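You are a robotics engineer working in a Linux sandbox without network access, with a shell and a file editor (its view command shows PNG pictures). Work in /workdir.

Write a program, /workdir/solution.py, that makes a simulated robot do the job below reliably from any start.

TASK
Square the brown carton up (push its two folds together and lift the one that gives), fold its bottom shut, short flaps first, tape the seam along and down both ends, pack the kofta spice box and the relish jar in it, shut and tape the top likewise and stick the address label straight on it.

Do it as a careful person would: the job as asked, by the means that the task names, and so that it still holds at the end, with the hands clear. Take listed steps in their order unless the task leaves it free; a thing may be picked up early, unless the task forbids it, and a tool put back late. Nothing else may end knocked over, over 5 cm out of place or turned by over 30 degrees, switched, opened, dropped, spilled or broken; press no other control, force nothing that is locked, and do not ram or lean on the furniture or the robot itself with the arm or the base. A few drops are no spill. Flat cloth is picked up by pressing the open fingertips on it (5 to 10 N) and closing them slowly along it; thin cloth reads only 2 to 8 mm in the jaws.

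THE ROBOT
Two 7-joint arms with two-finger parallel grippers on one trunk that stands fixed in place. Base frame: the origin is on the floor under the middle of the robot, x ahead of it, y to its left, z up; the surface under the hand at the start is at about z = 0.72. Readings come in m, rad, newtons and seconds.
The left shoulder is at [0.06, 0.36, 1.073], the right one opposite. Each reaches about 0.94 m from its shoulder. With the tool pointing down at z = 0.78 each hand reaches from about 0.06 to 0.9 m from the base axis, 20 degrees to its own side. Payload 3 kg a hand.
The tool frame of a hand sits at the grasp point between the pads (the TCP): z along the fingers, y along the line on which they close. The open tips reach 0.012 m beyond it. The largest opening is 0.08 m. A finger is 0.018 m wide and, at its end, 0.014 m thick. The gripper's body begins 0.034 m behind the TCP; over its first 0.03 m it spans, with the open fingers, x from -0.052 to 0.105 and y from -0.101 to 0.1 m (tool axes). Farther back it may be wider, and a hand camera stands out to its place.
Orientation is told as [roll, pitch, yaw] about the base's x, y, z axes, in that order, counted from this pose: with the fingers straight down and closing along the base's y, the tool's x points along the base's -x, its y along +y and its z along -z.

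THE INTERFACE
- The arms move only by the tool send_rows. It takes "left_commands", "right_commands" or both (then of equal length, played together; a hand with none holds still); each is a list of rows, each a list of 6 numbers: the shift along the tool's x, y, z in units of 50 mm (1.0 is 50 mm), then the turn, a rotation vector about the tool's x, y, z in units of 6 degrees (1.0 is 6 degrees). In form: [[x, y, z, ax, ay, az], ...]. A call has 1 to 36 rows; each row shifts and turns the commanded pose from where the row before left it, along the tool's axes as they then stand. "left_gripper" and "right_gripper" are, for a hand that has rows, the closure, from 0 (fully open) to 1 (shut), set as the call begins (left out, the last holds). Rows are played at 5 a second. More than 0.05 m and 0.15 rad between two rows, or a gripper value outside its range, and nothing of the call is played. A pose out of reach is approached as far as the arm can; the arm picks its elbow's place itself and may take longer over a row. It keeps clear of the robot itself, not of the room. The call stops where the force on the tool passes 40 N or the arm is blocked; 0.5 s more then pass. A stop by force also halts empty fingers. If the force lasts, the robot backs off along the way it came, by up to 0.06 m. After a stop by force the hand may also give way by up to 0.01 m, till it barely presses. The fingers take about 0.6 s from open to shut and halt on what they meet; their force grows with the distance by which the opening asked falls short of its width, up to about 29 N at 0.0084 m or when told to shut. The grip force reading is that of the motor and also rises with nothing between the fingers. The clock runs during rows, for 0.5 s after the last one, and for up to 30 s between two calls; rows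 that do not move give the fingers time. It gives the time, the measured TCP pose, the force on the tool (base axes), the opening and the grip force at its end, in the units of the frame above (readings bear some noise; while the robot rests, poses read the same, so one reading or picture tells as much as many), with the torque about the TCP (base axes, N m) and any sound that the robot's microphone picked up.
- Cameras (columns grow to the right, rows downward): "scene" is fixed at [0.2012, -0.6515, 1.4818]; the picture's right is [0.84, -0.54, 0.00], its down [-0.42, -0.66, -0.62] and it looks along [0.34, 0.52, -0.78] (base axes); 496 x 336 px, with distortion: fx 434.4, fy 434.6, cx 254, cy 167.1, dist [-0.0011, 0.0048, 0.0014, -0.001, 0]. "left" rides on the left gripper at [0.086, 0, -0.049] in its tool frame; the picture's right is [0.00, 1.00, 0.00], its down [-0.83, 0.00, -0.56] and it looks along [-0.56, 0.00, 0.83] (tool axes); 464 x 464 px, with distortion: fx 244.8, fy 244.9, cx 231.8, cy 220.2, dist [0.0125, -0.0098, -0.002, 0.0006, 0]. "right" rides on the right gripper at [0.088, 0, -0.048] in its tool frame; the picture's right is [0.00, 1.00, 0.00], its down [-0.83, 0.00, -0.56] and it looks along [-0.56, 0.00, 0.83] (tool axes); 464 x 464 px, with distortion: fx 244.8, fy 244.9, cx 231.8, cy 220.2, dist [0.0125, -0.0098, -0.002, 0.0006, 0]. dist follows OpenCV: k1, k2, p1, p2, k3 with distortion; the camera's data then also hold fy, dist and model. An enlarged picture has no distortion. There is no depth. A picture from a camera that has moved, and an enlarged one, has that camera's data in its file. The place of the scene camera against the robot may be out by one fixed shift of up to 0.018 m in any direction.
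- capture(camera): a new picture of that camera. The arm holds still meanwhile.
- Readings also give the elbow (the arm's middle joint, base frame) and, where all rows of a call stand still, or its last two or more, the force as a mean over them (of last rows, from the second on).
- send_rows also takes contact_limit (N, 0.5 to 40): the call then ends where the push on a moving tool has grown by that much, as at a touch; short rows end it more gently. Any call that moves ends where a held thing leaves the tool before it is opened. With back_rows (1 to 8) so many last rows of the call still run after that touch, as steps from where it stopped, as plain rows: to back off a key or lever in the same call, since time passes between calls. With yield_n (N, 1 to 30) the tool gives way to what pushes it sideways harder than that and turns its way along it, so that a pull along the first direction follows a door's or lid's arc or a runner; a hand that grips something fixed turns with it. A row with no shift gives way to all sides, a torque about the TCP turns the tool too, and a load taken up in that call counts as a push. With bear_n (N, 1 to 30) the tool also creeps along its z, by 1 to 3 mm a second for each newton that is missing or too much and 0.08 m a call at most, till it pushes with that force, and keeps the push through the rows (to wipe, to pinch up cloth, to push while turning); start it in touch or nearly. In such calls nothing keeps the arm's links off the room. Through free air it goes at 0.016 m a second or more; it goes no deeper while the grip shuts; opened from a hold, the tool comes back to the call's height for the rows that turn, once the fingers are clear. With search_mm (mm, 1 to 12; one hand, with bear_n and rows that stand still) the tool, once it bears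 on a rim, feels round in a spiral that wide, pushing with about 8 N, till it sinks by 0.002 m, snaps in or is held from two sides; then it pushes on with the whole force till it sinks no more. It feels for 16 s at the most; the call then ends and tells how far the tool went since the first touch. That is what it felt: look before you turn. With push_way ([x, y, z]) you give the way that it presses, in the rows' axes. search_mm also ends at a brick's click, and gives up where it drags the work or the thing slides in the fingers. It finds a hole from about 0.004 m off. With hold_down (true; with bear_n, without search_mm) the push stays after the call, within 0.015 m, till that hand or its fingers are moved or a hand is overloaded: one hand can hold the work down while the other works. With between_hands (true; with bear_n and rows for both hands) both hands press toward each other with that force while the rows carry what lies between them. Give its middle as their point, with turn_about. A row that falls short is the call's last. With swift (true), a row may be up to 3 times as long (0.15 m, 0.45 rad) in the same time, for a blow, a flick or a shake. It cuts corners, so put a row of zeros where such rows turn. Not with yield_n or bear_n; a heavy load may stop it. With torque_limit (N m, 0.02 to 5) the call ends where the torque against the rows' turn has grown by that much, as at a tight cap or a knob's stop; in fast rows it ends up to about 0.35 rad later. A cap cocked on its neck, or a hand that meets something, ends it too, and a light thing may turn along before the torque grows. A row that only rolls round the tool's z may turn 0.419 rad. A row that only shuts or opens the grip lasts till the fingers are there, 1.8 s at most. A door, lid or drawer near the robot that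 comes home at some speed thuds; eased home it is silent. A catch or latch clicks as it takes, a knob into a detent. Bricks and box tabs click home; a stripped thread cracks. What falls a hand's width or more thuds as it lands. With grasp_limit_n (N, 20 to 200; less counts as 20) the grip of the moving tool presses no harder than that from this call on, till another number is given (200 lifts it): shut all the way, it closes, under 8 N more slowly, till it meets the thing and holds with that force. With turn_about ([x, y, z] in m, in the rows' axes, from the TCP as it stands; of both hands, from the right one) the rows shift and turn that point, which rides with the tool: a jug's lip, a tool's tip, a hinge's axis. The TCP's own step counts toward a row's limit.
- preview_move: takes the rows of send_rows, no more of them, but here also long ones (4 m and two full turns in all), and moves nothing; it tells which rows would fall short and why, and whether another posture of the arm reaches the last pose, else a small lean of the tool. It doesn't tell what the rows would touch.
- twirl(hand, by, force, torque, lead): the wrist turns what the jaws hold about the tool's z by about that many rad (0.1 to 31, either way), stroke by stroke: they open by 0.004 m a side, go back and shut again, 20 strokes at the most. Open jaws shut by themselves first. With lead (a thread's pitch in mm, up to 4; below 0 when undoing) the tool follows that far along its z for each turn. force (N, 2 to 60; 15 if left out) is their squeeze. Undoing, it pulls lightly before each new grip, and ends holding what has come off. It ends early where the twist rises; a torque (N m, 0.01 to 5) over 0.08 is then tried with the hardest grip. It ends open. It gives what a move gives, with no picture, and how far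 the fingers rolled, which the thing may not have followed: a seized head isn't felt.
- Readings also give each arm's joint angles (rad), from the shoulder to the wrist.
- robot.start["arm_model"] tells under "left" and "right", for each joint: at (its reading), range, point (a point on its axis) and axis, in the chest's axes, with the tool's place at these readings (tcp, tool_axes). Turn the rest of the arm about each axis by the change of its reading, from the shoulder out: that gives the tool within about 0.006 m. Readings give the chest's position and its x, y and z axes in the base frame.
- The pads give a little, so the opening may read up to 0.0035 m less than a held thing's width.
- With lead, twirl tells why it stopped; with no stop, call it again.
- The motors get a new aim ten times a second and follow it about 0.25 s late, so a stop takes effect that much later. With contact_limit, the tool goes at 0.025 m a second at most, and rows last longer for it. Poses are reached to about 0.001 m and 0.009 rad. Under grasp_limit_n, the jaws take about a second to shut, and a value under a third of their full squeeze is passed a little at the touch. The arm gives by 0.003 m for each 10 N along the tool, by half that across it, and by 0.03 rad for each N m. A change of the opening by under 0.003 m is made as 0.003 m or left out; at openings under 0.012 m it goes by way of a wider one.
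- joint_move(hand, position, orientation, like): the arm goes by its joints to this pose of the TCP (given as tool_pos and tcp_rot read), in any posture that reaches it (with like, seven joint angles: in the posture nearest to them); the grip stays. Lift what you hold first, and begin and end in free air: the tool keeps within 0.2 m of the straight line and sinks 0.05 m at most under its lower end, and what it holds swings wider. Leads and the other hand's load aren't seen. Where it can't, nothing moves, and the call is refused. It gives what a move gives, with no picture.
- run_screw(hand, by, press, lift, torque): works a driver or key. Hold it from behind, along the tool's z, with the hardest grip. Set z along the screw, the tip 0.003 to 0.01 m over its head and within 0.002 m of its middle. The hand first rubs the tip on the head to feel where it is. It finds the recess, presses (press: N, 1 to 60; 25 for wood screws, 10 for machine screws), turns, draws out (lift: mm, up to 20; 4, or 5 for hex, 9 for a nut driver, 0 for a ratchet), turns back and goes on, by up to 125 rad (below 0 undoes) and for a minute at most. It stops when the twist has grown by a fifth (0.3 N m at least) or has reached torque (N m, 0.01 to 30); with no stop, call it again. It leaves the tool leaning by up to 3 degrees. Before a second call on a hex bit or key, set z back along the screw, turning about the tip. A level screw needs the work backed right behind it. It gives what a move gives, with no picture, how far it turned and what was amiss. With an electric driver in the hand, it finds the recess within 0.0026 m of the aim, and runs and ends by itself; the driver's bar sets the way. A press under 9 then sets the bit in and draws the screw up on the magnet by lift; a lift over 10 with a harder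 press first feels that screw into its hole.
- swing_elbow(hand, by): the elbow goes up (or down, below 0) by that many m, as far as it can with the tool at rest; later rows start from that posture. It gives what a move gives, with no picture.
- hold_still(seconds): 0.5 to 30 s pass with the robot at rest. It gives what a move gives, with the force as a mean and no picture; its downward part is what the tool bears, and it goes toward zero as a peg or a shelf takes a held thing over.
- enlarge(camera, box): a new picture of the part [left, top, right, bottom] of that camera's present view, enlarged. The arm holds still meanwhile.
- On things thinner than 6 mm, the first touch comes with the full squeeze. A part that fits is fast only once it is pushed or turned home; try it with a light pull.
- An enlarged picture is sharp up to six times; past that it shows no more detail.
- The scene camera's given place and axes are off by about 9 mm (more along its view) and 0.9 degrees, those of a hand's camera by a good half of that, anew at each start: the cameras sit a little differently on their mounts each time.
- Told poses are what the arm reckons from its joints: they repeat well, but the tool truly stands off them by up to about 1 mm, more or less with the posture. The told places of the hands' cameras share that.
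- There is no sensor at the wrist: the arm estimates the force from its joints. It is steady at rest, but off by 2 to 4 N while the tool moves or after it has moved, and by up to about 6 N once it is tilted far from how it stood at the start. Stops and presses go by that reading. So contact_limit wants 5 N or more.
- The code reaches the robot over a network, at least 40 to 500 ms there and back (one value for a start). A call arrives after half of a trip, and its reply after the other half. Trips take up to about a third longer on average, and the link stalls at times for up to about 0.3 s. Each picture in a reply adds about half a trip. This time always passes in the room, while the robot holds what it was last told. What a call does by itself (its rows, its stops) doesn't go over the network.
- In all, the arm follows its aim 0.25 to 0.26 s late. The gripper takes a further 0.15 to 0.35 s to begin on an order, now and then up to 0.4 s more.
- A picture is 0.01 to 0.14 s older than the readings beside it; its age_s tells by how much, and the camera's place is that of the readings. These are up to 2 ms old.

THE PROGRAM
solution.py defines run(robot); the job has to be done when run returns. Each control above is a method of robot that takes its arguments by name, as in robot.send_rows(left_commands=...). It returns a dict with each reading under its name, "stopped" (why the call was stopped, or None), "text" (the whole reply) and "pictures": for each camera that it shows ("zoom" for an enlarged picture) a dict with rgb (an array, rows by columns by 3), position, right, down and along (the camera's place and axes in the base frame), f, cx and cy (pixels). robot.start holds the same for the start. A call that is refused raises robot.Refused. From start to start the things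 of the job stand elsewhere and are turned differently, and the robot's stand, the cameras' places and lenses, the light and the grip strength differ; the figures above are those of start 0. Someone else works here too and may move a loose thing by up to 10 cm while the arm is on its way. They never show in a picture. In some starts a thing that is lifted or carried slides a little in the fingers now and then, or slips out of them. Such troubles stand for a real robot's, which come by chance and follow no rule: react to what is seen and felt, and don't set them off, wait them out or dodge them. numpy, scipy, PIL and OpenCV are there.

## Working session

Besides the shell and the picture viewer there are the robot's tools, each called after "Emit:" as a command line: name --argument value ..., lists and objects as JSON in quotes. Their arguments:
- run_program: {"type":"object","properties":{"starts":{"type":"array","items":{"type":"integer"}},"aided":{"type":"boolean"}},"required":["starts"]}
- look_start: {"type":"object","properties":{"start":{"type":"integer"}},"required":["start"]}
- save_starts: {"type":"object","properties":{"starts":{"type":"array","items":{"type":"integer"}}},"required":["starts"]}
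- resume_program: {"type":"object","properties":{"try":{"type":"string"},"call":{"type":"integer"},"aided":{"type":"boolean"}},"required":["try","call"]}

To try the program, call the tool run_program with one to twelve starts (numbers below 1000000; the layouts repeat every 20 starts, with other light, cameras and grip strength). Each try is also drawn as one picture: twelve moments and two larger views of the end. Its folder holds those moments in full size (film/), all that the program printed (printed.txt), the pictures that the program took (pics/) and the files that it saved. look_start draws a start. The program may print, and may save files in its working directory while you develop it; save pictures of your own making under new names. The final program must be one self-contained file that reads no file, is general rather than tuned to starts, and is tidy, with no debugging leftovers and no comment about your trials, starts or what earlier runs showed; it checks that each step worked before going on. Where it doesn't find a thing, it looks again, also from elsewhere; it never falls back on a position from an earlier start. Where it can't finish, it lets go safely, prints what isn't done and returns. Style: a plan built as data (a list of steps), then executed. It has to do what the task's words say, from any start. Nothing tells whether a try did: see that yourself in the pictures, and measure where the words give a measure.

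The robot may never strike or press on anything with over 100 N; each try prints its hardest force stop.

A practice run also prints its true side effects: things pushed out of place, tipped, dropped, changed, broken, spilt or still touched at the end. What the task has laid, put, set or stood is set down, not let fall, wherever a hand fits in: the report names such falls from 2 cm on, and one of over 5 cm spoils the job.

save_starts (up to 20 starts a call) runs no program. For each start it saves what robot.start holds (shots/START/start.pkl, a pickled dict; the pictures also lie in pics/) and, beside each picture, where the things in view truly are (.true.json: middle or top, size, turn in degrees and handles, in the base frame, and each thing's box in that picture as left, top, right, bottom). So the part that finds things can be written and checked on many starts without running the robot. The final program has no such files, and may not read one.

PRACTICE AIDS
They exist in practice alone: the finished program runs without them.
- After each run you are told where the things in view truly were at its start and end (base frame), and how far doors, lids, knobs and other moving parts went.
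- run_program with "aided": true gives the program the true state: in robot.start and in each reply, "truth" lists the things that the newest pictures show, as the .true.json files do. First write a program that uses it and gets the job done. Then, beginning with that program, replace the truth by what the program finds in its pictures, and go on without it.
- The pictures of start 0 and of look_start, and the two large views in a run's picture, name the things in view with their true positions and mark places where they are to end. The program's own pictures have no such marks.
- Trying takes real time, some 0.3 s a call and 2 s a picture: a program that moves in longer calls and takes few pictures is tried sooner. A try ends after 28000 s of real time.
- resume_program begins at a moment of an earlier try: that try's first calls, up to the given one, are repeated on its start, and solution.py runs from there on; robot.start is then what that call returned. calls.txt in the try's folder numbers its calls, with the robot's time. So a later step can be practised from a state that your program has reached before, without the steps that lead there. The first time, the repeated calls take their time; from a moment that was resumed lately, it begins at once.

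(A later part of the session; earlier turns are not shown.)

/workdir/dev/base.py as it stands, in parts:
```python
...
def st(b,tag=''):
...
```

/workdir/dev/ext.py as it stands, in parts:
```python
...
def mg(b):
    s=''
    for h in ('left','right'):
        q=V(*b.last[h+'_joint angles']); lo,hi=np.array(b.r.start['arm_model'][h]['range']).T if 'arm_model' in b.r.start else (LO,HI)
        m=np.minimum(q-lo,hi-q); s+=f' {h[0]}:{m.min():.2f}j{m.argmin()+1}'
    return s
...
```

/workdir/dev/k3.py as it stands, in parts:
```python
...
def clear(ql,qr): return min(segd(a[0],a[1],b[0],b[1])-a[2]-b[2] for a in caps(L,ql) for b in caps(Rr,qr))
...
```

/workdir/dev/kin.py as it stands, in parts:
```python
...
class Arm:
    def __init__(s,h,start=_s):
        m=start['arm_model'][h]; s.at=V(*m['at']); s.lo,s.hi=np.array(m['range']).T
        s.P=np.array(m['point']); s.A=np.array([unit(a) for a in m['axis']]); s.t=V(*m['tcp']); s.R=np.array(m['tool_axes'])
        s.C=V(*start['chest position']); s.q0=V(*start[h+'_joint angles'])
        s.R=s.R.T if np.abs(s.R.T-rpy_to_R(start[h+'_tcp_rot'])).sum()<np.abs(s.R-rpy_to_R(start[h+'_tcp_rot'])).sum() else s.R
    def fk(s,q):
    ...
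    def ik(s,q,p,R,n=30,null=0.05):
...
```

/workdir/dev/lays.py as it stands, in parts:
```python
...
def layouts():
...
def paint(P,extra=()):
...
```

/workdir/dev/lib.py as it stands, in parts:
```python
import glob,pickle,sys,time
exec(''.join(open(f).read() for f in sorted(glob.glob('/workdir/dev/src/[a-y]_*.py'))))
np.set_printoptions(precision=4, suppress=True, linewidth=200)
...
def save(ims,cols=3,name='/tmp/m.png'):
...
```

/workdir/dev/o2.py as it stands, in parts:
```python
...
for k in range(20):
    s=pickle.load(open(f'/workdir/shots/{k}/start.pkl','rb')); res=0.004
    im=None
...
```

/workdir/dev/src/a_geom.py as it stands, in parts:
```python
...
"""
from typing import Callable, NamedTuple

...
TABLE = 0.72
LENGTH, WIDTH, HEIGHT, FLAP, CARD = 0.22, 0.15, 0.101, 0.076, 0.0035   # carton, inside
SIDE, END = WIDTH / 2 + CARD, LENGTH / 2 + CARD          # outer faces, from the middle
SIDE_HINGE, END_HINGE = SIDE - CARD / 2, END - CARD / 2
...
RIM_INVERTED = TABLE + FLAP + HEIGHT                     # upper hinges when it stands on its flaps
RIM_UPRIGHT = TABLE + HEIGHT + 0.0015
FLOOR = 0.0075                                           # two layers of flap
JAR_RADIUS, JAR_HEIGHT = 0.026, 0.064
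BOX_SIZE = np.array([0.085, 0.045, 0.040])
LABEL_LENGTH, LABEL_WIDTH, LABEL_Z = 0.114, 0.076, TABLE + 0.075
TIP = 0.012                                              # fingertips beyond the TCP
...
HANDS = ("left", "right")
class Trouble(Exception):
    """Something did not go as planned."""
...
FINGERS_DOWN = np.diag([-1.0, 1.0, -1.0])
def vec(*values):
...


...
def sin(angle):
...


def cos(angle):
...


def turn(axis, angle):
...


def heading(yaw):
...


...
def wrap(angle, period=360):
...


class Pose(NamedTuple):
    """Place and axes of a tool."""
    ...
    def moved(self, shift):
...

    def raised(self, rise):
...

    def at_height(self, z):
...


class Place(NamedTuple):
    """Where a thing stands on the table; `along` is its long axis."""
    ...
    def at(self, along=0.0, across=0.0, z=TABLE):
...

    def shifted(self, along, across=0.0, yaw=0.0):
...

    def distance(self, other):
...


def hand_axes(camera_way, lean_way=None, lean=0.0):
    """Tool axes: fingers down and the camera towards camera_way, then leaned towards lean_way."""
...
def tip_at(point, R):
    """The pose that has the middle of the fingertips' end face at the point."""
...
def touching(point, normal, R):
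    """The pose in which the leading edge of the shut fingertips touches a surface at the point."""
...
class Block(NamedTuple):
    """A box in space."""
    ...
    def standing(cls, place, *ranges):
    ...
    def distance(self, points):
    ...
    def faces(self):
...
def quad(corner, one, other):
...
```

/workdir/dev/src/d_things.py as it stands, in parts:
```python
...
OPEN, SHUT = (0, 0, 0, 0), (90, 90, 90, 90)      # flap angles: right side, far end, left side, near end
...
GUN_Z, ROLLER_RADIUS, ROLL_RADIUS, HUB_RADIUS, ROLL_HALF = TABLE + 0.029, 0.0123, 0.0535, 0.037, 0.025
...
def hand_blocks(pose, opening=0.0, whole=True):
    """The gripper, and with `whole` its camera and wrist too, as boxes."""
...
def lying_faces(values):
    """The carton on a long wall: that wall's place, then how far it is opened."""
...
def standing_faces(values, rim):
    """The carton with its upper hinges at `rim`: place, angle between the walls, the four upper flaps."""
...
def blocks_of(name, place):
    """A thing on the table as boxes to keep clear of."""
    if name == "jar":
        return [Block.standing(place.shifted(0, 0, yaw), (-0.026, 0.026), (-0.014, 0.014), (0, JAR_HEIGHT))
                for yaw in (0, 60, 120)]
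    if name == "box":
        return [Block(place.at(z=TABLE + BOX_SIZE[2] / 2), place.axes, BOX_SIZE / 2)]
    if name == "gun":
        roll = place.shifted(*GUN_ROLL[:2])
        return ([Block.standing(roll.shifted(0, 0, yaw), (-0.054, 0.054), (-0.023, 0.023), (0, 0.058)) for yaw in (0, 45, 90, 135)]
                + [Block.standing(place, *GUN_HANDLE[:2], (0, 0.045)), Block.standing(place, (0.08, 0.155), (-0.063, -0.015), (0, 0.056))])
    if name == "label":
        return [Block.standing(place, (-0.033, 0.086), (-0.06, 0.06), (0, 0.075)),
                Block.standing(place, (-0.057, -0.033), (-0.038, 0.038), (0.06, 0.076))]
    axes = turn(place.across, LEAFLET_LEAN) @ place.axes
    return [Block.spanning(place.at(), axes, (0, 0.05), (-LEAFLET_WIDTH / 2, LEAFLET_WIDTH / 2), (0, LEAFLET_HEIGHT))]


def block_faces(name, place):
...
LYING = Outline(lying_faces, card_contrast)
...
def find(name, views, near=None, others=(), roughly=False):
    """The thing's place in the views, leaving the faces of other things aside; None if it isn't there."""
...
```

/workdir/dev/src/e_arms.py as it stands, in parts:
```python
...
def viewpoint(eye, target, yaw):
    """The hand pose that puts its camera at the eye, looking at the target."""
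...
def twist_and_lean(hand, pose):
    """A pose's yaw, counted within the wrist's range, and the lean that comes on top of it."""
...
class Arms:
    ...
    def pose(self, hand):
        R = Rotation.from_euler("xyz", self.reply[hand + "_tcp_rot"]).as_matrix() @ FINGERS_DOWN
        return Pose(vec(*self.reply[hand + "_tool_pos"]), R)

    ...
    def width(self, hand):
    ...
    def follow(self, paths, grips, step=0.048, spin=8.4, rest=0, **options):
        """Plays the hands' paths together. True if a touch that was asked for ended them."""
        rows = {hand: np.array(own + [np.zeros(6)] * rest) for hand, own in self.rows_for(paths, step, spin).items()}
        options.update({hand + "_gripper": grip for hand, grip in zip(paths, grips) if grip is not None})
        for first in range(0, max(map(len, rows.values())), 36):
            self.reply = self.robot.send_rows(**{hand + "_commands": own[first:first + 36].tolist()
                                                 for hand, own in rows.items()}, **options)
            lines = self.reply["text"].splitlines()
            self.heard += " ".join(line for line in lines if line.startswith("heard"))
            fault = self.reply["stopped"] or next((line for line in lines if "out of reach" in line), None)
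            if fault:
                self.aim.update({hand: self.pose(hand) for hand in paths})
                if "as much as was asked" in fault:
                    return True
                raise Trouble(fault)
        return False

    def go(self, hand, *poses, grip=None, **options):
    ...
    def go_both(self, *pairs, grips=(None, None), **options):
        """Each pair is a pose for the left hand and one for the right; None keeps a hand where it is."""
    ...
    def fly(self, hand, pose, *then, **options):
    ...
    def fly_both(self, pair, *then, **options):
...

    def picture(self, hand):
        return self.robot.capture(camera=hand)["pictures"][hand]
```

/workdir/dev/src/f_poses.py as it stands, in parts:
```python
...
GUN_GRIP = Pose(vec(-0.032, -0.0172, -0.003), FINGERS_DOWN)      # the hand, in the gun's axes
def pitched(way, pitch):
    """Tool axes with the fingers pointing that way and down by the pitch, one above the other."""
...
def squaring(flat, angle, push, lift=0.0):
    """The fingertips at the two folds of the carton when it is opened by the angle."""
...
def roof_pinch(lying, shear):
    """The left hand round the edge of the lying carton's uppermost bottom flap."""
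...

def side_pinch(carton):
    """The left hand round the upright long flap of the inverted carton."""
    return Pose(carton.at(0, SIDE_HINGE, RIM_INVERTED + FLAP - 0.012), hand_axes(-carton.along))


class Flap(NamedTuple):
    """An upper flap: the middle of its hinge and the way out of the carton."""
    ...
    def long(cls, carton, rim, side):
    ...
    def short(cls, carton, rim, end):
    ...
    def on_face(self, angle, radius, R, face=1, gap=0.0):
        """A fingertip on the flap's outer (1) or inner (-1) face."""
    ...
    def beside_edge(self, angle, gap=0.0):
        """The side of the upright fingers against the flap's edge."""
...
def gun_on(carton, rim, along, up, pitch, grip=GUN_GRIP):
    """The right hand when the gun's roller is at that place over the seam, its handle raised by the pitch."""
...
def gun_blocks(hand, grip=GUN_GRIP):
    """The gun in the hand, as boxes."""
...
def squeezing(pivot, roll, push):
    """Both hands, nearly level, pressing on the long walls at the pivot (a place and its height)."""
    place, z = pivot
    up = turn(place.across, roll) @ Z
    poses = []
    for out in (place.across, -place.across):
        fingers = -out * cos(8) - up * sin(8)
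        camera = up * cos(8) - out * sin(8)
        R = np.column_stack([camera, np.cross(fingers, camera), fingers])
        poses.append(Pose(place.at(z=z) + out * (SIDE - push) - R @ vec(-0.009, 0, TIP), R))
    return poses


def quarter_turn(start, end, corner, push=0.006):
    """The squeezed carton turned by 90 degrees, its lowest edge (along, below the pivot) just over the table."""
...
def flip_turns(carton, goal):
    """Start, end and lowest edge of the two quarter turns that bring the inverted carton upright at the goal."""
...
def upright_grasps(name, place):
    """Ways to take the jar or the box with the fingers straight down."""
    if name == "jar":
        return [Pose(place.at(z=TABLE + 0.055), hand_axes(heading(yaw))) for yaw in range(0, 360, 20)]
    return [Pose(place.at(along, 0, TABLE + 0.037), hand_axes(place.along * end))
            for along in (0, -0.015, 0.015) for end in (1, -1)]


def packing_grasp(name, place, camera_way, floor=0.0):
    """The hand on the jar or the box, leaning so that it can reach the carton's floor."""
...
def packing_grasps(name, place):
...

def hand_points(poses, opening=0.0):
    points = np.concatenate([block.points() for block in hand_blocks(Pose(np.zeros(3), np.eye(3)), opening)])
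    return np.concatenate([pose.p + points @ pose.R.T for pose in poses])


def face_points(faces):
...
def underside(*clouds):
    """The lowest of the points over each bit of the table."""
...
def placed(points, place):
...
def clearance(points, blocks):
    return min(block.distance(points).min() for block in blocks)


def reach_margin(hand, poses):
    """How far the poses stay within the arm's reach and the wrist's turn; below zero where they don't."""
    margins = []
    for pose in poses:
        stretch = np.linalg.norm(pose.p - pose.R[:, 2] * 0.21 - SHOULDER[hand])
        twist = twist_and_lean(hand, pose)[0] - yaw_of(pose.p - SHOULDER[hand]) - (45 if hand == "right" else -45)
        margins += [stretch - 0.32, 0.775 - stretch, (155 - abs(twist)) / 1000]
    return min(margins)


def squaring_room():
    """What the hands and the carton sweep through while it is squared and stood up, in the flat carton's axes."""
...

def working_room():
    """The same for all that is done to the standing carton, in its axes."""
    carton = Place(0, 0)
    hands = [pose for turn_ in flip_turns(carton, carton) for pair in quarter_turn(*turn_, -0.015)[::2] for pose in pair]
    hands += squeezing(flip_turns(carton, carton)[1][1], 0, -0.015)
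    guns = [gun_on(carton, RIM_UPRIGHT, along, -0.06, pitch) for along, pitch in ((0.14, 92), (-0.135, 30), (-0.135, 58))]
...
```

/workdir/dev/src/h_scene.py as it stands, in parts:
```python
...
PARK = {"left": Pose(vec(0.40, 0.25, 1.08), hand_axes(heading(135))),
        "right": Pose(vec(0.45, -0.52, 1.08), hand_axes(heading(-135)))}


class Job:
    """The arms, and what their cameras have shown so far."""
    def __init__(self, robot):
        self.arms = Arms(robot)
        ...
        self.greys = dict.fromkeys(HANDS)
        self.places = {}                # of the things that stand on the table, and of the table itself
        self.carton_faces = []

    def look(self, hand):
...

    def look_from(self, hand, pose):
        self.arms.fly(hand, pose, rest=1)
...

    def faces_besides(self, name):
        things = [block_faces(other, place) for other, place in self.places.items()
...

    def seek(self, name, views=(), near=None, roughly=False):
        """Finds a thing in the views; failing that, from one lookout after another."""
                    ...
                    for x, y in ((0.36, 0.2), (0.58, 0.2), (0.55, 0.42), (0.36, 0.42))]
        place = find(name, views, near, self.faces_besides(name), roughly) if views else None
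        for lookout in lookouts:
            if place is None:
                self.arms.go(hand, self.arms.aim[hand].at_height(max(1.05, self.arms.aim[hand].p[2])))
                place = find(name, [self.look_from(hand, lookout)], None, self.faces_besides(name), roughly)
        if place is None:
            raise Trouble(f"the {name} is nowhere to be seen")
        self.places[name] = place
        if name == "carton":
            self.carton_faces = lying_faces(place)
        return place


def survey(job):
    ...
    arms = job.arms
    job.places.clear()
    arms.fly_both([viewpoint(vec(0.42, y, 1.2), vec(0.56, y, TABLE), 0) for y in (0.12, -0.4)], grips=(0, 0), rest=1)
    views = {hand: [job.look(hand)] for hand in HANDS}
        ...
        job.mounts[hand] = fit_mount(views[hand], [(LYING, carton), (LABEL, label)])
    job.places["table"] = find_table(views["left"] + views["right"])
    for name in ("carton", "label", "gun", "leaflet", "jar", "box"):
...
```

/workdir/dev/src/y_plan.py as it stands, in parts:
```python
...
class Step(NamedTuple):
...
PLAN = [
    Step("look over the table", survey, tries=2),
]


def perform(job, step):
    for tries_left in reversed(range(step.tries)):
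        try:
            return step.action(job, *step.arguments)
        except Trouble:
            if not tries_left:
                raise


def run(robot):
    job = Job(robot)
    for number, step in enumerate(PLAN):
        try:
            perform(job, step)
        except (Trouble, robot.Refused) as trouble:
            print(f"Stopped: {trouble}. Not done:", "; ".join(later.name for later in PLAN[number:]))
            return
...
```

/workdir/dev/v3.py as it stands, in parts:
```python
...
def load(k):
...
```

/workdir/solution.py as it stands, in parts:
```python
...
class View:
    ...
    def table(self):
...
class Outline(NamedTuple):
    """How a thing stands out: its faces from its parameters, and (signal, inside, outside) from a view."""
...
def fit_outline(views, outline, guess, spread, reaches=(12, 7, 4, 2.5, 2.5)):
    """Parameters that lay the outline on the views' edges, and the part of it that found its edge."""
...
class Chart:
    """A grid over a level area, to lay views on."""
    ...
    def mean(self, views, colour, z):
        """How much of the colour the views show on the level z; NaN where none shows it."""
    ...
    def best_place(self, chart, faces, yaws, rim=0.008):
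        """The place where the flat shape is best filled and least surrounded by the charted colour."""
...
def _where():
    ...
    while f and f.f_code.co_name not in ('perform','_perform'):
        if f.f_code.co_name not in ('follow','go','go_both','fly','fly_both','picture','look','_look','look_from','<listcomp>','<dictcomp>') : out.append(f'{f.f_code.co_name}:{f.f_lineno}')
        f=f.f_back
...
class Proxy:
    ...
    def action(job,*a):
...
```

```bash
cd /workdir/dev; python - <<'E'
s=open('src/f_poses.py').read()
s=s.replace('''def side_pinch(carton):
    """The left hand round the upright long flap of the inverted carton."""
    return Pose(carton.at(0, SIDE_HINGE, RIM_INVERTED + FLAP - 0.012), hand_axes(-carton.along))
''','''def side_pinch(carton, side):
    """The left hand round an upright long flap of the inverted carton."""
    return Pose(carton.at(0, side * SIDE_HINGE, RIM_INVERTED + FLAP - 0.011), hand_axes(-carton.along))
''')
s=s.replace('''    up = turn(place.across, roll) @ Z
    poses = []
    for out in (place.across, -place.across):
        fingers = -out * cos(8) - up * sin(8)
        camera = up * cos(8) - out * sin(8)
        R = np.column_stack([camera, np.cross(fingers, camera), fingers])
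        poses.append(Pose(place.at(z=z) + out * (SIDE - push) - R @ vec(-0.009, 0, TIP), R))
    return poses
''','''    up = turn(place.across, roll) @ Z
    poses = []
    for out, slant in ((place.across, 8 + roll / 6), (-place.across, 8)):
        fingers = -out * cos(slant) - up * sin(slant)
        camera = up * cos(slant) - out * sin(slant)
        R = np.column_stack([camera, np.cross(fingers, camera), fingers])
        poses.append(tip_at(place.at(z=z) + out * (SIDE - push + 0.009 * abs(sin(slant))), R))
    return poses
''')
s=s.replace('''    points = np.concatenate([block.points() for block in hand_blocks(Pose(np.zeros(3), np.eye(3)), opening)])
    return np.concatenate([pose.p + points @ pose.R.T for pose in poses])
''','''    return np.concatenate([pose.p + hand_shape(opening) @ pose.R.T for pose in poses])
''').replace('''def hand_points(''','''@lru_cache
def hand_shape(opening):
    return np.concatenate([block.points() for block in hand_blocks(Pose(np.zeros(3), np.eye(3)), opening)])


def hand_points(''')
s=s.replace('''    return min(block.distance(points).min() for block in blocks)
''','''    """The least gap between the points and the blocks, up to 0.05."""
    low, high = points.min(0), points.max(0)
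    near = [b for b in blocks if np.linalg.norm(b.centre - np.clip(b.centre, low, high)) < np.linalg.norm(b.half) + 0.05]
    return min([0.05] + [block.distance(points).min() for block in near])
''')
s=s.replace("margins += [stretch - 0.32, 0.775 - stretch,","margins += [stretch - 0.3, 0.775 - stretch,")
s=s[:s.index('def working_room')]+'''def standing_room():
    return underside(face_points(standing_faces((0, 0, 0, 75, *OPEN), RIM_INVERTED)),
                     face_points(standing_faces((0, 0, -35, 90, *OPEN), RIM_INVERTED)))


def taping_extremes(carton, rim):
    return [gun_on(carton, rim, *way) for way in ((0.14, -0.06, 92), (-0.133, 0, 38), (-0.133, -0.06, 58))]


def working_room(yaw):
    """The same for all that is done to the carton at its working place, which has that yaw."""
    carton = Place(0, 0, yaw)
    hands = [pose for turning in flip_turns(carton, carton) for pair in quarter_turn(*turning, -0.015)[1::4] for pose in pair]
    guns = taping_extremes(carton, RIM_UPRIGHT)
    return underside(hand_points(hands, 0.048), hand_points(guns, 0.022),
                     face_points(standing_faces((*carton, 90, *OPEN), RIM_INVERTED)),
                     *[block.points() for pose in guns for block in gun_blocks(pose)])
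'''
open('src/f_poses.py','w').write(s)
s=open('src/a_geom.py').read()
s=s.replace("from typing import","from functools import lru_cache\nfrom itertools import product\nfrom typing import")
open('src/a_geom.py','w').write(s)
s=open('src/d_things.py').read()
s=s.replace('''    if name == "jar":
        return [Block.standing(place.shifted''','''    if name == "carton":
        return [Block.standing(place, (-0.112, 0.262), (-0.127, 0.127), (0, 0.013))]
    if name == "jar":
        return [Block.standing(place.shifted''')
s=s.replace('''    """A thing on the table as boxes to keep clear of."""''','''    """A thing on the table (of the carton, its flat state) as boxes to keep clear of."""''')
open('src/d_things.py','w').write(s)

s=open('src/h_scene.py').read()
s=s.replace('''        self.places = {}                # of the things that stand on the table, and of the table itself
        self.carton_faces = []
''','''        self.table = None
        self.places, self.shapes = {}, {}          # of the things on the table
        self.spots = {}                            # where the carton is to be squared, stood up and worked on
        self.rim = RIM_INVERTED
        self.gun_grip = GUN_GRIP
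        self.held = None                           # the hand that holds something, and a pose to set it down in

    @property
    def carton(self):
        return self.places["carton"]

    def note(self, name, place, shape=None):
        self.places[name], self.shapes[name] = place, shape or blocks_of(name, place)

    def blocks_besides(self, *names):
        return [block for name, shape in self.shapes.items() if name not in names for block in shape]

    def table_margin(self, points):
        """How far the points lie inside the table's front and left edges."""
        return (((points - self.table.at()) @ self.table.axes)[..., :2] * (1, -1)).min()
''')
a=s.index('    def faces_besides'); b=s.index('    def seek')
s=s[:a]+s[b:]
s=s.replace('''        place = find(name, views, near, self.faces_besides(name), roughly) if views else None''','''        others = [face for block in self.blocks_besides(name) for face in block.faces()]
        place = find(name, views, near, others, roughly) if views else None''')
s=s.replace('''                self.arms.go(hand, self.arms.aim[hand].at_height(max(1.05, self.arms.aim[hand].p[2])))
                place = find(name, [self.look_from(hand, lookout)], None, self.faces_besides(name), roughly)''','''                self.arms.rise()
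                self.arms.fly_both([lookout if each == hand else PARK[each] for each in HANDS], rest=1)
                place = find(name, [self.look(hand)], None, others, roughly)''')
s=s.replace('''        self.places[name] = place
        if name == "carton":
            self.carton_faces = lying_faces(place)
        return place
''','''        self.note(name, place)
        return place

    def watch(self, target):
        """A view of the target from either side."""
        self.arms.rise(height=target[2] + 0.12)
        self.arms.fly_both([Pose(target + heading(yaw) * 0.17 + Z * 0.23, hand_axes(heading(yaw))) for yaw in (135, -105)],
                           grips=(0, 0), rest=1)
        return [self.look(hand) for hand in HANDS]

    def measure_lying(self, guess, shear):
        """Places the carton that lies on its side; returns how far it is opened."""
        views = self.watch(guess.at(z=TABLE + 0.17))
        values, found = max((fit_outline(views, LYING, (*guess, start), (0.03, 0.03, 10, 15), (20, 12, 7, 4, 2.5))
                             for start in (shear, 55, 20)), key=lambda fit: fit[1])
        if found < 0.3:
            raise Trouble("the carton doesn't lie as expected")
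        self.note("carton", Place(*values[:3]), [Block.standing(Place(*values[:3]), (-0.115, 0.15), (-0.127, 0.127), (0, 0.16))])
        return values[3]

    def measure_standing(self, flaps, shear=88, guess=None):
        """Places the standing carton; returns the angle between its walls and the angles of its upper flaps."""
        guess = guess or self.carton
        views = self.watch(guess.at(z=self.rim))
        outline = Outline(lambda values: standing_faces(values, self.rim), card_contrast)
        spread = (0.02, 0.02, 8, 8 if shear < 85 else 1.5, 10, 10, 10, 10)
        values, found = fit_outline(views, outline, (*guess, shear, *flaps), spread)
        if found < 0.5:
            chart = Chart(guess.x + vec(-0.3, 0.3), guess.y + vec(-0.3, 0.3), 0.005)
            rough, _ = chart.best_place(chart.mean(views, lambda v: v.card, self.rim - 0.02) ** 2,
                                        lambda p: [quad(p.at(-END, -SIDE), p.along * 2 * END, p.across * 2 * SIDE)],
                                        guess.yaw + np.arange(-40, 41, 8))
            values, found = max((values, found), fit_outline(views, outline, (*rough, shear, *flaps), spread,
                                                             (30, 20, 12, 7, 4, 2.5)), key=lambda fit: fit[1])
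        if found < 0.3:
            raise Trouble("the carton doesn't stand as expected")
        place, half = Place(*values[:3]), SIDE + FLAP * sin(max(0, -min(flaps)))
        self.note("carton", place, [Block.standing(place, (-END, END), (-half, half), (0, self.rim + FLAP - TABLE))])
        return values[3], values[4:]
''')
s=s.replace("    job.places.clear()\n","    job.shapes.clear()\n").replace('job.places["table"] = find_table','job.table = find_table')
open('src/h_scene.py','w').write(s)
s=open('src/e_arms.py').read()
s=s.replace('''    def picture(self''','''    def rise(self, *hands, height=1.03, **options):
        """Takes the hands (or both) straight up to the height, if they are under it."""
        low = [hand for hand in hands or HANDS if self.aim[hand].p[2] < height - 0.001]
        if low:
            self.follow({hand: [self.aim[hand].at_height(height)] for hand in low}, (), **options)

    def picture(self''')
open('src/e_arms.py','w').write(s)
E
cat > src/j_room.py <<'E'

# ---------------------------------------------------------------- steps: making room

def choose_spots(job):
    """Picks the places where the carton is squared, stood up and worked on: in reach and clear of what must stay."""
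    fixed = job.blocks_besides("carton", "jar", "box")
    flat, sweep = job.carton, squaring_room()
    sheet = underside(face_points(lying_faces(Place(0, 0))))

    def for_squaring(place):
        left, right = zip(*[squaring(place, angle, 0) for angle in (2, 90, 137)])
        pinch = roof_pinch(place.shifted(0.085), 88)
        reach = min(reach_margin("left", [*left[:2], pinch, lifted_by_roof(pinch, place)[-1]]), reach_margin("right", right))
        support = job.table_margin(np.array([place.at(along, -HEIGHT / 2) for along in (-0.12, 0.27)])) - 0.02
        way = clearance(placed(sheet, Place(*(vec(*place) + flat) / 2)), fixed) + 0.012
        return min(clearance(placed(sweep, place), fixed), reach, support, way, 0.015) - 0.03 * place.distance(flat)

    def for_standing(place):
        reach = reach_margin("left", [side_pinch(place, 1).raised(0.05), side_pinch(place, -1)])
        support = job.table_margin(place.at()) - 0.14
        return min(clearance(placed(stand, place), fixed), reach, support, 0.025) - 0.02 * place.distance(work)

    def for_working(place):
        reach = reach_margin("right", taping_extremes(place, RIM_INVERTED) + taping_extremes(place, RIM_UPRIGHT))
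        support = job.table_margin(place.at()) - 0.12
        room = clearance(place.at(z=0) + rooms[place.yaw], fixed)
        return min(room, reach, support, 0.02) - 0.0004 * place.yaw - 0.02 * abs(place.y + 0.16)

    rooms, stand = {yaw: working_room(yaw) for yaw in (15, 20, 25, 30)}, standing_room()
    work = max((Place(*p) for p in product(np.arange(0.45, 0.6, 0.01), np.arange(-0.25, -0.07, 0.015), rooms)), key=for_working)
    job.spots = {
        "square": max((flat.shifted(*shift) for shift in product(np.arange(-8, 9) * 0.015, np.arange(-12, 4) * 0.015)), key=for_squaring),
        "stand": max((Place(x, y, -90) for x, y in product(np.arange(0.44, 0.62, 0.02), np.arange(-0.24, 0, 0.02))), key=for_standing),
        "work": work}
    job.needed = underside(placed(sweep, job.spots["square"]), placed(sheet, flat), placed(stand, job.spots["stand"]),
                           placed(sheet, Place(*(vec(*job.spots["square"]) + flat) / 2)), work.at(z=0) + rooms[work.yaw])


def grasp_margin(job, name, hand, pose):
    """The room and reach that a hand has to spare when it takes the thing in that pose."""
    reach = reach_margin(hand, [pose, pose.raised(0.2)])
    return reach if reach < -0.01 else min(reach, 0.025, clearance(hand_points([pose], 0.08), job.blocks_besides(name)))


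def best_grasp(job, name, hand, poses):
    def worth(pose):
        twist = twist_and_lean(hand, pose)[0] - (60 if hand == "right" else -70)
        return grasp_margin(job, name, hand, pose) - 0.00004 * abs(twist) - 0.1 * np.linalg.norm(pose.p - job.places[name].at())
    return max(poses, key=worth)


def handy(job, name, place):
    """The margin with which the right hand can take the thing from that place for packing."""
    return max(grasp_margin(job, name, "right", pose) for pose in packing_grasps(name, place)[::3 if name == "jar" else 1])


def take(job, name, hand, grasps, opening, thickness):
    """Looks at the thing from just above, takes it and lifts it. Returns the grasp."""
    arms = job.arms
    for _ in range(4):
        place = job.places[name]
        pose = best_grasp(job, name, hand, grasps(place))
        arms.rise(hand)
        arms.fly(hand, pose.at_height(1.03), pose.raised(0.14), grip=1 - opening / 0.08, rest=1)
        seen = job.seek(name, [job.look(hand)], near=place)
        if seen.distance(place) < 0.015 and abs(wrap(seen.yaw - place.yaw, 180)) < 10:
            break
    pose = min(grasps(seen), key=lambda other: np.abs(other.R - pose.R).sum() + 10 * np.linalg.norm(other.p - pose.p))
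    arms.rise(hand, height=pose.p[2] + 0.14)
    arms.fly(hand, pose.raised(0.06), grip=1 - opening / 0.08)
    if arms.go(hand, pose, rest=1, contact_limit=12):
        raise Trouble(f"the hand met something on its way down to the {name}")
    job.held = (hand, pose)
    arms.go(hand, grip=1, rest=4)
    if abs(arms.width(hand) - thickness) > 0.005:
        raise Trouble(f"the {name} is not properly between the fingers")
    del job.shapes[name]
    arms.go(hand, pose.raised(0.03), step=0.015)
    arms.rise(hand, height=0.98, step=0.03)
    return pose


def set_down(job, hand, pose, opening):
    """Lowers what the hand holds until it stands, and lets go."""
    arms = job.arms
    arms.go(hand, pose.raised(0.02), step=0.03)
    arms.go(hand, pose.raised(-0.002), contact_limit=8)
    arms.go(hand, grip=1 - opening / 0.08, rest=4)
    job.held = None


def relocate(job, name, keep_clear):
    """The left hand moves the jar or the box off the points, if it can to where the right hand gets at it."""
    others = job.blocks_besides(name)

    def freedom(place):
        points = np.concatenate([block.points(0.03) for block in blocks_of(name, place)])
        return min(clearance(keep_clear, blocks_of(name, place)), clearance(points, others), job.table_margin(points), 0.025)

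    grasp = best_grasp(job, name, "left", upright_grasps(name, job.places[name]))
    spots = [Place(*p) for p in product(np.arange(0.34, 0.72, 0.03), np.arange(0.0, 0.46, 0.03), (0,) if name == "jar" else (0, 45, 90, 135))]
    spots = [spot for spot in spots if freedom(spot) > 0.02] or [max(spots, key=freedom)]
    grasp = take(job, name, "left", lambda place: upright_grasps(name, place), 0.08, THICKNESS[name])
    start = job.places[name]

    def releases(spot):
        turns = [turn(Z, spot.yaw - start.yaw + yaw) for yaw in range(0, 360, 60 if name == "jar" else 180)]
        return [Pose(spot.at() + T @ (grasp.p - start.at()), T @ grasp.R) for T in turns]

    def worth(spot):
        room = max(grasp_margin(job, name, "left", pose) for pose in releases(spot))
        return 3 * min(room, 0.012) + np.clip(handy(job, name, spot), 0, 0.02) - 0.02 * spot.distance(start)

    spot = max(spots, key=worth)
    job.places[name] = spot
    pose = best_grasp(job, name, "left", releases(spot))
    job.arms.fly("left", pose.at_height(0.98), step=0.035)
    job.held = ("left", pose)
    set_down(job, "left", pose, 0.08)
    job.arms.go("left", pose.raised(0.14), rest=1)
    job.seek(name, [job.look("left")], near=spot)
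    job.arms.rise("left")


def clear_room(job):
    """Puts the jar and the box aside where they stand in the way."""
    choose_spots(job)
    for name in ("jar", "box"):
        if clearance(job.needed, job.shapes[name]) < 0.012:
            relocate(job, name, job.needed)
    job.arms.fly("left", PARK["left"])
E
cat > src/k_erect.py <<'E'

# ---------------------------------------------------------------- steps: erecting the carton

def find_flat(job):
    middle = job.carton.at(0.075)
    middle[0] = min(middle[0], 0.68)
    job.arms.rise()
    view = job.look_from("right", viewpoint(middle + vec(-0.11, 0, 0.36), middle, 0))
    return job.seek("carton", [view], near=job.carton)


def slide_flat(job):
    """Drags the flat carton, under the right fingertips, to where there is room to square it."""
    arms = job.arms
    for _ in range(3):
        before, flat = job.carton, find_flat(job)
        if flat.distance(before) > 0.03:
            clear_room(job)
        goal = job.spots["square"]
        if flat.distance(goal) < 0.008:
            return
        press = tip_at(flat.at(0.075, 0, TABLE + 2 * CARD), hand_axes(-flat.across))
        arms.fly("right", press.raised(0.12), press.raised(0.02), grip=0)
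        arms.go("right", press.raised(-0.003), step=0.006, rest=1)
        arms.go("right", press.moved(goal.at() - flat.at()).raised(-0.003), step=0.012, rest=1)
        job.note("carton", goal)
    raise Trouble("the flat carton doesn't follow the fingers")


def square_up(job):
    """Pushes the two folds together, lifts the one that gives and bends it past square, so that it stays."""
    arms, flat = job.arms, job.carton

    def arc(angles):
        return [squaring(flat, angle, np.interp(angle, (4, 12, 20, 30, 45, 90, 105), (0.013, 0.009, 0.006, 0.004, 0.003, 0.003, 0.002)),
                         np.interp(angle, (20, 60, 85, 125, 140), (0, -0.001, -0.003, -0.003, -0.001))) for angle in angles]

    beside = squaring(flat, 2, -0.008)
    arms.fly_both([pose.at_height(0.98) for pose in beside], [pose.raised(0.04) for pose in beside], grips=(0.3, 0.3))
    if arms.go_both(beside, contact_limit=10):
        raise Trouble("a finger came down on the flat carton")
    arms.go_both(*arc([2]), step=0.003, rest=2)
    arms.go_both(*arc(np.arange(3, 20, 1.5)), step=0.006)
    arms.go_both(*arc(np.arange(21, 91, 3)), step=0.01, rest=1)
    left = arms.aim["left"]
    arms.go("left", left.moved(Z * 0.05 - flat.along * 0.015), left.moved(Z * 0.3 - flat.along * 0.08))
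    arms.go("right", *[right for _, right in arc(np.linspace(93, 137, 15))], step=0.01, rest=2)
    arms.go("right", *[squaring(flat, angle, 0.002, 0.001)[1] for angle in np.linspace(133, 88, 12)], step=0.012)
    arms.go("right", arms.aim["right"].moved(flat.along * 0.02 + Z * 0.08))
    job.shear = job.measure_lying(flat.shifted(0.085), 88)
    if job.shear < 70:
        raise Trouble("the carton has not stayed square")


def stand_up(job):
    """Lifts the lying carton by a flap, so that it swings bottom up, and stands it on its top flaps."""
    arms, lying = job.arms, job.carton
    pinch = roof_pinch(lying, job.shear)
    before = pinch.moved(-lying.across * 0.04)
    arms.fly_both([before.raised(0.13), PARK["right"]], (before, None), grips=(0.5, 0))
    arms.go("left", pinch, step=0.015, rest=1)
    arms.go("left", pinch.raised(0.015), grip=1, step=0.003, rest=1)
    if arms.width("left") < 0.0012:
        raise Trouble("the fingers missed the flap")
    rest = side_pinch(job.spots["stand"], 1)
    job.held = ("left", rest)
    arms.go("left", *lifted_by_roof(pinch, lying), step=0.015, spin=5)
    arms.fly("left", rest.raised(0.04), step=0.02, spin=6)
    set_down(job, "left", rest, 0.032)
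    job.rim = RIM_INVERTED
    job.shear, _ = job.measure_standing(OPEN, 77, job.spots["stand"])


def fold_short_flaps_together(job):
    """Both hands fold the bottom's short flaps in at once, which also trues the carton."""
    arms = job.arms
    flaps = [Flap.short(job.carton, RIM_INVERTED, end) for end in (-1, 1)]

    def pushing(angle, gap=0.0):
        radius = np.interp(angle, (20, 45, 90, 120), (0.06, 0.04, 0.029, 0.031))
        return [flap.on_face(angle, radius, hand_axes(flap.out, lean=55), gap=gap) for flap in flaps]

    ready = pushing(0, 0.03)
    arms.fly_both([Pose(pose.p + Z * 0.1 + flap.out * 0.03, hand_axes(flap.out, lean=30)) for pose, flap in zip(ready, flaps)],
                  ready, grips=(1, 1))
    arms.go_both(*map(pushing, np.arange(0, 121, 5)), step=0.01, rest=3)
    arms.go_both(*map(pushing, (95, 70, 40)), step=0.015)
    arms.go_both([arms.aim[hand].moved(Z * 0.05 + flap.out * 0.05) for hand, flap in zip(HANDS, flaps)])
    job.shear, _ = job.measure_standing((0, 60, 0, 60))


def turn_to_work(job):
    """Lifts the carton by a long flap and sets it down where the tape gun can run along it."""
    arms = job.arms
    pinch, rest = side_pinch(job.carton, -1), side_pinch(job.spots["work"].shifted(0, 0, 180), -1)
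    arms.fly_both([pinch.raised(0.07), PARK["right"]], grips=(0.6, 0))
    arms.go("left", pinch, step=0.02)
    arms.go("left", grip=1, rest=4)
    if arms.width("left") < 0.0012:
        raise Trouble("the fingers missed the flap")
    job.held = ("left", rest)
    arms.go("left", pinch.raised(0.03), step=0.012)
    arms.fly("left", rest.raised(0.03), step=0.015, spin=5)
    set_down(job, "left", rest, 0.032)
    job.measure_standing((0, 60, 0, 60), guess=job.spots["work"])


def turn_over(job):
    """Both hands squeeze the carton and turn it upright, in two quarter turns."""
    arms, goal = job.arms, job.spots["work"]
    turns = flip_turns(job.carton, goal)
    ready = squeezing(turns[0][0], -90, -0.015)
    arms.fly_both([pose.raised(0.2) for pose in ready], ready, grips=(0.4, 0.4))
    for start, end, corner in turns:
        first, *turning, last = quarter_turn(start, end, corner)
        arms.go_both(squeezing(start, -90, -0.015))
        arms.go_both(first, step=0.006, rest=1)
        arms.go_both(*turning, step=0.018, spin=7)
        arms.go_both(last, step=0.004, rest=1)
        arms.go_both(squeezing(end, 0, -0.015), step=0.01)
    job.rim = RIM_UPRIGHT
    arms.go_both([arms.aim[hand].moved(Z * 0.2 + goal.across * side * 0.03) for hand, side in zip(HANDS, (1, -1))])
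    job.measure_standing(OPEN, guess=goal)
E
cat > src/m_close.py <<'E'

# ---------------------------------------------------------------- steps: flaps and tape

def fold_by_edge(job, hand, flap, start):
    """Takes a long flap by its edge and folds it flat; the push is mostly downward, so the carton stays put."""
    arms = job.arms

    def on_edge(angle, push=0.0015):
        return flap.on_edge(angle, hand_axes(flap.out, lean=np.interp(angle, (-20, 0, 60), (33, 25, 35))), push)

    arms.fly(hand, on_edge(start, -0.008).raised(0.05), on_edge(start, -0.008), grip=1, step=0.03, rest=1)
    arms.go(hand, on_edge(start), step=0.005, rest=2)
    arms.go(hand, *map(on_edge, np.arange(start + 3, 60, 3)), step=0.005)
    arms.go(hand, *[flap.on_face(angle, radius, hand_axes(flap.out, lean=38))
                    for angle, radius in ((65, 0.062), (75, 0.05), (85, 0.045), (92, 0.042))], step=0.006, rest=2)


def fold_long_flaps(job, start):
    """The left hand holds the short flaps down while the right folds one long flap; then it folds the other."""
    arms, carton = job.arms, job.carton
    right, left = (Flap.long(carton, job.rim, side) for side in (-1, 1))
    holding = tip_at(carton.at(0, 0.03, job.rim - 0.008), hand_axes(carton.across, lean=12))
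    arms.fly_both([holding.raised(0.14), Pose(right.hinge + right.out * 0.08 + Z * 0.17, hand_axes(right.out, lean=25))],
                  (holding.raised(0.06), None), grips=(0, 1), step=0.03)
    arms.go("left", holding, step=0.006, rest=2)
    fold_by_edge(job, "right", right, start)
    arms.go("left", holding.raised(0.04), holding.raised(0.13), step=0.02)
    fold_by_edge(job, "left", left, start)
    arms.go_both([arms.aim[hand].moved(Z * 0.09 + flap.out * 0.02) for hand, flap in zip(HANDS, (left, right))], step=0.015)
    job.measure_standing((50, 60, 50, 60))


def hold_seam(job, along):
    """The left fingers, one on each long flap, press them flat."""
    pose = Pose(job.carton.at(along, 0, job.rim + 0.006), hand_axes(job.carton.along * np.sign(along)))
    job.arms.fly("left", pose.raised(0.13), pose.raised(0.055), grip=0)
    job.arms.go("left", pose, step=0.006, rest=1)


def gun_grasps(place):
    return [Pose(place.at(z=GUN_Z) + place.axes @ GUN_GRIP.p, place.axes @ GUN_GRIP.R)]


def tape_seam(job):
    """Runs the gun up the far end, along the seam and down the near end, cuts the tape and lays the gun back."""
    arms, carton = job.arms, job.carton
    aside = Pose(carton.at(0, 0.26, job.rim + 0.17), hand_axes(carton.across))
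    wall, top = END + ROLLER_RADIUS, CARD / 2 + ROLLER_RADIUS

    def roll(*ways, **options):
        arms.go("right", *[gun_on(carton, job.rim, *way, job.gun_grip) for way in ways], **options)

    arms.fly("right", PARK["right"])
    hold_seam(job, -0.085)
    rest = take(job, "gun", "right", gun_grasps, 0.056, 0.0225)
    above = gun_on(carton, job.rim, wall + 0.015, 0.04, 92)
    arms.rise("right", height=above.p[2])
    arms.fly("right", above.moved(-carton.across * 0.12), above, step=0.035, spin=6)
    job.look("right")

    roll((wall + 0.012, -0.06, 92), step=0.02)
    roll((wall - 0.012, -0.06, 92), step=0.004, rest=1)
    roll((wall - 0.012, -0.005, 92), step=0.005, rest=1)
    roll((wall + 0.004, 0, 92), (wall, 0.021, 90), (0.104, 0.021, 85), step=0.005)
    roll((0.104, top - 0.002, 85), step=0.003, rest=1)
    arms.go("left", arms.aim["left"].raised(0.08))
    arms.fly("left", aside)
    roll((0.1, top - 0.004, 60), (0.09, top - 0.005, 50), step=0.005, spin=4)
    roll((0, top - 0.005, 50), (-0.085, top - 0.005, 42), step=0.008)
    hold_seam(job, 0.05)
    roll((-0.11, top - 0.004, 38), (-0.124, top - 0.003, 38), (-0.132, 0.003, 38), (-0.132, -0.008, 38), step=0.004)
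    roll((0.006 - wall, -0.008, 38), step=0.003, rest=1)
    roll((0.006 - wall, -0.058, 38), step=0.005, rest=1)
    arms.heard = ""
    roll((0.005 - wall, -0.058, 48), (0.001 - wall, -0.058, 57), spin=3, rest=2)
    roll((-wall - 0.02, -0.058, 50), (-wall - 0.02, 0.05, 50), step=0.015)
    job.look("right")
    arms.go("left", arms.aim["left"].raised(0.08))
    arms.fly("left", aside)
    arms.go("right", arms.aim["right"].moved(-carton.across * 0.15 + carton.along * 0.05))
    arms.fly("right", rest.at_height(0.98), step=0.035, spin=6)
    set_down(job, "right", rest, 0.056)
    job.note("gun", job.places["gun"])
    job.measure_standing(SHUT)


def splay_long_flaps(job):
    """Bends the long flaps outward, to make way for the hand that packs."""
    arms = job.arms
    flaps = [Flap.long(job.carton, job.rim, side) for side in (1, -1)]

    def inside(angle, gap=0.0):
        return [flap.on_face(angle, 0.062, hand_axes(flap.out, lean=15), -1, gap) for flap in flaps]

    arms.fly_both([pose.raised(0.06) for pose in inside(0, 0.012)], grips=(1, 1), rest=2)
    arms.go_both(inside(0, 0.012), step=0.03)
    arms.go_both(*map(inside, np.arange(0, -101, -10)), step=0.008, rest=1)
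    arms.go_both(*map(inside, (-80, -60, -40)), step=0.025)
    job.measure_standing((-50, 0, -50, 0))


def fold_short_flap(job, hand, end):
    """One hand folds a short top flap in, past level, so that it springs back no farther than half way."""
    arms, carton = job.arms, job.carton
    flap, camera_way = Flap.short(carton, job.rim, end), carton.across * (1 if hand == "left" else -1)

    def folding(angle, push=0.0015):
        R = turn(np.cross(Z, camera_way), -8) @ hand_axes(camera_way, flap.out, np.clip(90 - angle, 0, 25))
        return flap.on_edge(angle, R, push) if angle < 66 else flap.on_face(angle, np.interp(angle, (105, 120), (0.062, 0.052)), R)

    arms.fly_both([folding(0, -0.008).raised(0.07) if each == hand else PARK[each] for each in HANDS], grips=(1, 1))
    arms.go(hand, folding(0, -0.008), step=0.03, rest=1)
    arms.go(hand, folding(0), step=0.005, rest=2)
    arms.go(hand, *map(folding, np.arange(3, 121, 3)), step=0.006, rest=2)
    arms.go(hand, *map(folding, (100, 80)), folding(50, -0.01), folding(50, -0.01).raised(0.08), step=0.02)
    job.measure_standing((-50, 62, -50, 62 if end < 0 else 0))


def raise_long_flaps(job):
    """Both hands stand the splayed long flaps up again."""
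    arms = job.arms
    flaps = [Flap.long(job.carton, job.rim, side) for side in (1, -1)]

    def outside(angle, gap=0.0):
        return [flap.beside_edge(angle, gap) for flap in flaps]

    arms.fly_both([pose.raised(0.1) for pose in outside(-55, 0.012)], outside(-55, 0.012), grips=(1, 1))
    arms.go_both(*map(outside, np.arange(-50, 6, 5)), step=0.007, rest=2)
    arms.go_both(outside(-20), outside(-40), step=0.02)
    job.measure_standing((-16, 62, -16, 62))
E
cat > src/p_pack.py <<'E'

# ---------------------------------------------------------------- steps: packing and labelling

def pack(job, name, side):
    """The right hand stands the thing on the carton's floor, against the long wall on that side."""
    arms = job.arms
    if handy(job, name, job.places[name]) < 0.008:
        arms.fly("right", PARK["right"])
        relocate(job, name, np.concatenate([block.points() for block in job.shapes["carton"]]))
    arms.fly("left", ASIDE)
    take(job, name, "right", lambda place: packing_grasps(name, place), 0.08 if name == "jar" else 0.072, THICKNESS[name])
    arms.rise("right", height=1.0)
    job.look("right")
    out = job.carton.across * side
    half = JAR_RADIUS if name == "jar" else BOX_SIZE[0] / 2
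    pose = packing_grasp(name, job.carton.shifted(0, side * (WIDTH / 2 - half - 0.002)), out, FLOOR)
    inward = pose.moved(-out * 0.009)
    arms.fly("right", inward.at_height(1.0), step=0.035, rest=1)
    job.look("right")
    arms.go("right", inward.raised(0.075), pose.raised(0.05), step=0.02)
    set_down(job, "right", pose, THICKNESS[name] + 0.02)
    arms.go("right", pose.raised(0.05), inward.raised(0.1), step=0.02)
    job.measure_standing((-50, 0, -50, 0))


def stick_label(job):
    """The left hand peels the label off and lays its free end on the lid; the right presses and wipes it on."""
    arms, carton = job.arms, job.carton
    label = job.places["label"]
    arms.fly_both([tip_at(label.at(-0.1, 0, 0.98), pitched(label.along, 55)), PARK["right"]], grips=(0.55, 1), rest=1)
    label = job.seek("label", [job.look("left")], near=label)
    pinch = tip_at(label.at(0.017 - LABEL_LENGTH / 2, 0, LABEL_Z), pitched(label.along, 40))
    arms.fly("left", pinch.moved(Z * 0.1 - label.along * 0.04), pinch.moved(-label.along * 0.04))
    arms.go("left", pinch, step=0.015, rest=1)
    arms.go("left", grip=1, rest=4)
    arms.go("left", *[pinch.moved(Z * up - label.along * back) for back, up in ((0.005, 0.01), (0.015, 0.03), (0.03, 0.06), (0.05, 0.12))],
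            step=0.008, rest=1)
    job.look("left")

    def holding(along, up, pitch):
        return tip_at(carton.at(along, 0.036, job.rim + CARD / 2 + up), pitched(carton.along, pitch))

    def pressing(along, up, across=0.0):
        return touching(carton.at(along, 0.036 + across, job.rim + CARD / 2 + up), Z, hand_axes(carton.along, lean=25))

    arms.rise("left", height=1.0)
    arms.fly("left", holding(-0.02, 0.17, 30), holding(-0.02, 0.1, 30), step=0.03, rest=2)
    job.look("left")
    arms.go("left", *[holding(*way) for way in ((-0.02, 0.06, 30), (-0.03, 0.045, 38), (-0.034, 0.03, 45), (-0.036, 0.019, 50))],
            step=0.006, spin=3, rest=1)
    arms.fly("right", pressing(0.1, 0.15, -0.05), pressing(0.05, 0.03), pressing(0.045, 0.008))
    arms.go("right", pressing(0.045, -0.002), step=0.004, rest=1)
    arms.go("right", pressing(0.025, -0.002), step=0.008, rest=1)
    arms.go("left", grip=0.9, rest=3)
    arms.go("left", holding(-0.05, 0.025, 50), holding(-0.08, 0.04, 50), step=0.006)
    arms.go("left", holding(-0.12, 0.12, 60))
    arms.fly("left", PARK["left"])
    arms.go("right", pressing(-0.055, -0.002), step=0.015, rest=1)
    arms.go("right", pressing(-0.05, 0.05))
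    job.measure_standing(SHUT)
E
python - <<'E'
s=open('src/f_poses.py').read()
s=s.replace('''def side_pinch(''','''def lifted_by_roof(pinch, lying):
    """The way up from there, on which the carton swings round to hang."""
    return [Pose(pinch.p + (Z + lying.across * 0.6) * rise, pitched(lying.across, pitch))
            for rise, pitch in ((0.08, 45), (0.12, 55), (0.15, 75), (0.15, 90))]


def side_pinch(''')
open('src/f_poses.py','w').write(s)
s=open('src/h_scene.py').read()
s=s.replace('''hand_axes(heading(-135)))}
''','''hand_axes(heading(-135)))}
ASIDE = Pose(vec(0.3, 0.68, 1.1), hand_axes(-X))       # the left hand, while the right works on its side
''').replace("        self.rim = RIM_INVERTED\n","        self.needed = None                         # points of the room that this takes\n        self.rim, self.shear = RIM_INVERTED, 2.0\n")
open('src/h_scene.py','w').write(s)
s=open('src/a_geom.py').read()
s=s.replace("LABEL_LENGTH, LABEL_WIDTH, LABEL_Z =",'THICKNESS = {"jar": 2 * JAR_RADIUS, "box": BOX_SIZE[1]}\nLABEL_LENGTH, LABEL_WIDTH, LABEL_Z =')
open('src/a_geom.py','w').write(s)
s=open('src/j_room.py').read()
s=s.replace('''    grasp = best_grasp(job, name, "left", upright_grasps(name, job.places[name]))
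''','')
open('src/j_room.py','w').write(s)
s=open('src/y_plan.py').read()
s=s.replace('''    Step("look over the table", survey, tries=2),
''','''    Step("look over the table", survey, tries=2),
    Step("make room", clear_room),
    Step("lay the flat carton clear", slide_flat),
    Step("square the carton up", square_up),
    Step("stand it bottom up", stand_up),
    Step("fold the bottom's short flaps", fold_short_flaps_together),
    Step("turn it for taping", turn_to_work),
    Step("fold the bottom's long flaps", fold_long_flaps, (0,)),
    Step("tape the bottom", tape_seam),
    Step("turn it upright", turn_over),
    Step("spread the top open", splay_long_flaps),
    Step("pack the spice box", pack, ("box", -1)),
    Step("pack the relish jar", pack, ("jar", 1)),
    Step("fold the top's far short flap", fold_short_flap, ("right", 1)),
    Step("fold the top's near short flap", fold_short_flap, ("left", -1)),
    Step("raise the top's long flaps", raise_long_flaps),
    Step("fold the top's long flaps", fold_long_flaps, (-16,)),
    Step("tape the top", tape_seam),
    Step("stick the label on", stick_label),
''')
open('src/y_plan.py','w').write(s)
E
cat > dry.py <<'E'
"""dry run on known layouts: no physics, no pictures; reports joint limits and clearances. dry.py layouts..."""
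from lays import *
import kin, traceback
ARM={h:kin.Arm(h) for h in HANDS}
class Mock:
    class Refused(Exception): pass
    def __init__(s,k):
        s.start=pickle.load(open(f'/workdir/shots/{k}/start.pkl','rb')); s.o=dict(s.start); s.q={h:vec(*s.start[h+'_joint angles']) for h in HANDS}
        s.P={h:Pose(vec(*s.start[h+'_tool_pos']),Rotation.from_euler('xyz',s.start[h+'_tcp_rot']).as_matrix()@FINGERS_DOWN) for h in HANDS}; s.t=0; s.bad={}; s.n=0
    def flag(s,kind,val):
        f=sys._getframe(2)
        while f.f_code.co_name in ('follow','go','go_both','fly','fly_both','rise','look_from','roll'): f=f.f_back
        key=(s.step,f'{f.f_code.co_name}:{f.f_lineno}',kind); s.bad[key]=min(s.bad.get(key,9),val)
    def send_rows(s,**kw):
        hs=[h for h in HANDS if h+'_commands' in kw]; s.n+=1; s.t+=.8
        for h in hs:
            g=kw.get(h+'_gripper')
            if g is not None:
                w=0.08*(1-g); J=s.job
                if g==1 and J.held and J.held[0]==h: w={0.055:.052,.052:.052,.037:.045,.033:.045,.026:.0225}.get(round(J.held[1].p[2]-TABLE,3),.003)
                elif g==1: w=.003
                s.o[h+'_width']=w
        rows=list(zip(*[kw[h+'_commands'] for h in hs]))
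        for i,rr in enumerate(rows):
            s.t+=.2
            for h,r in zip(hs,rr):
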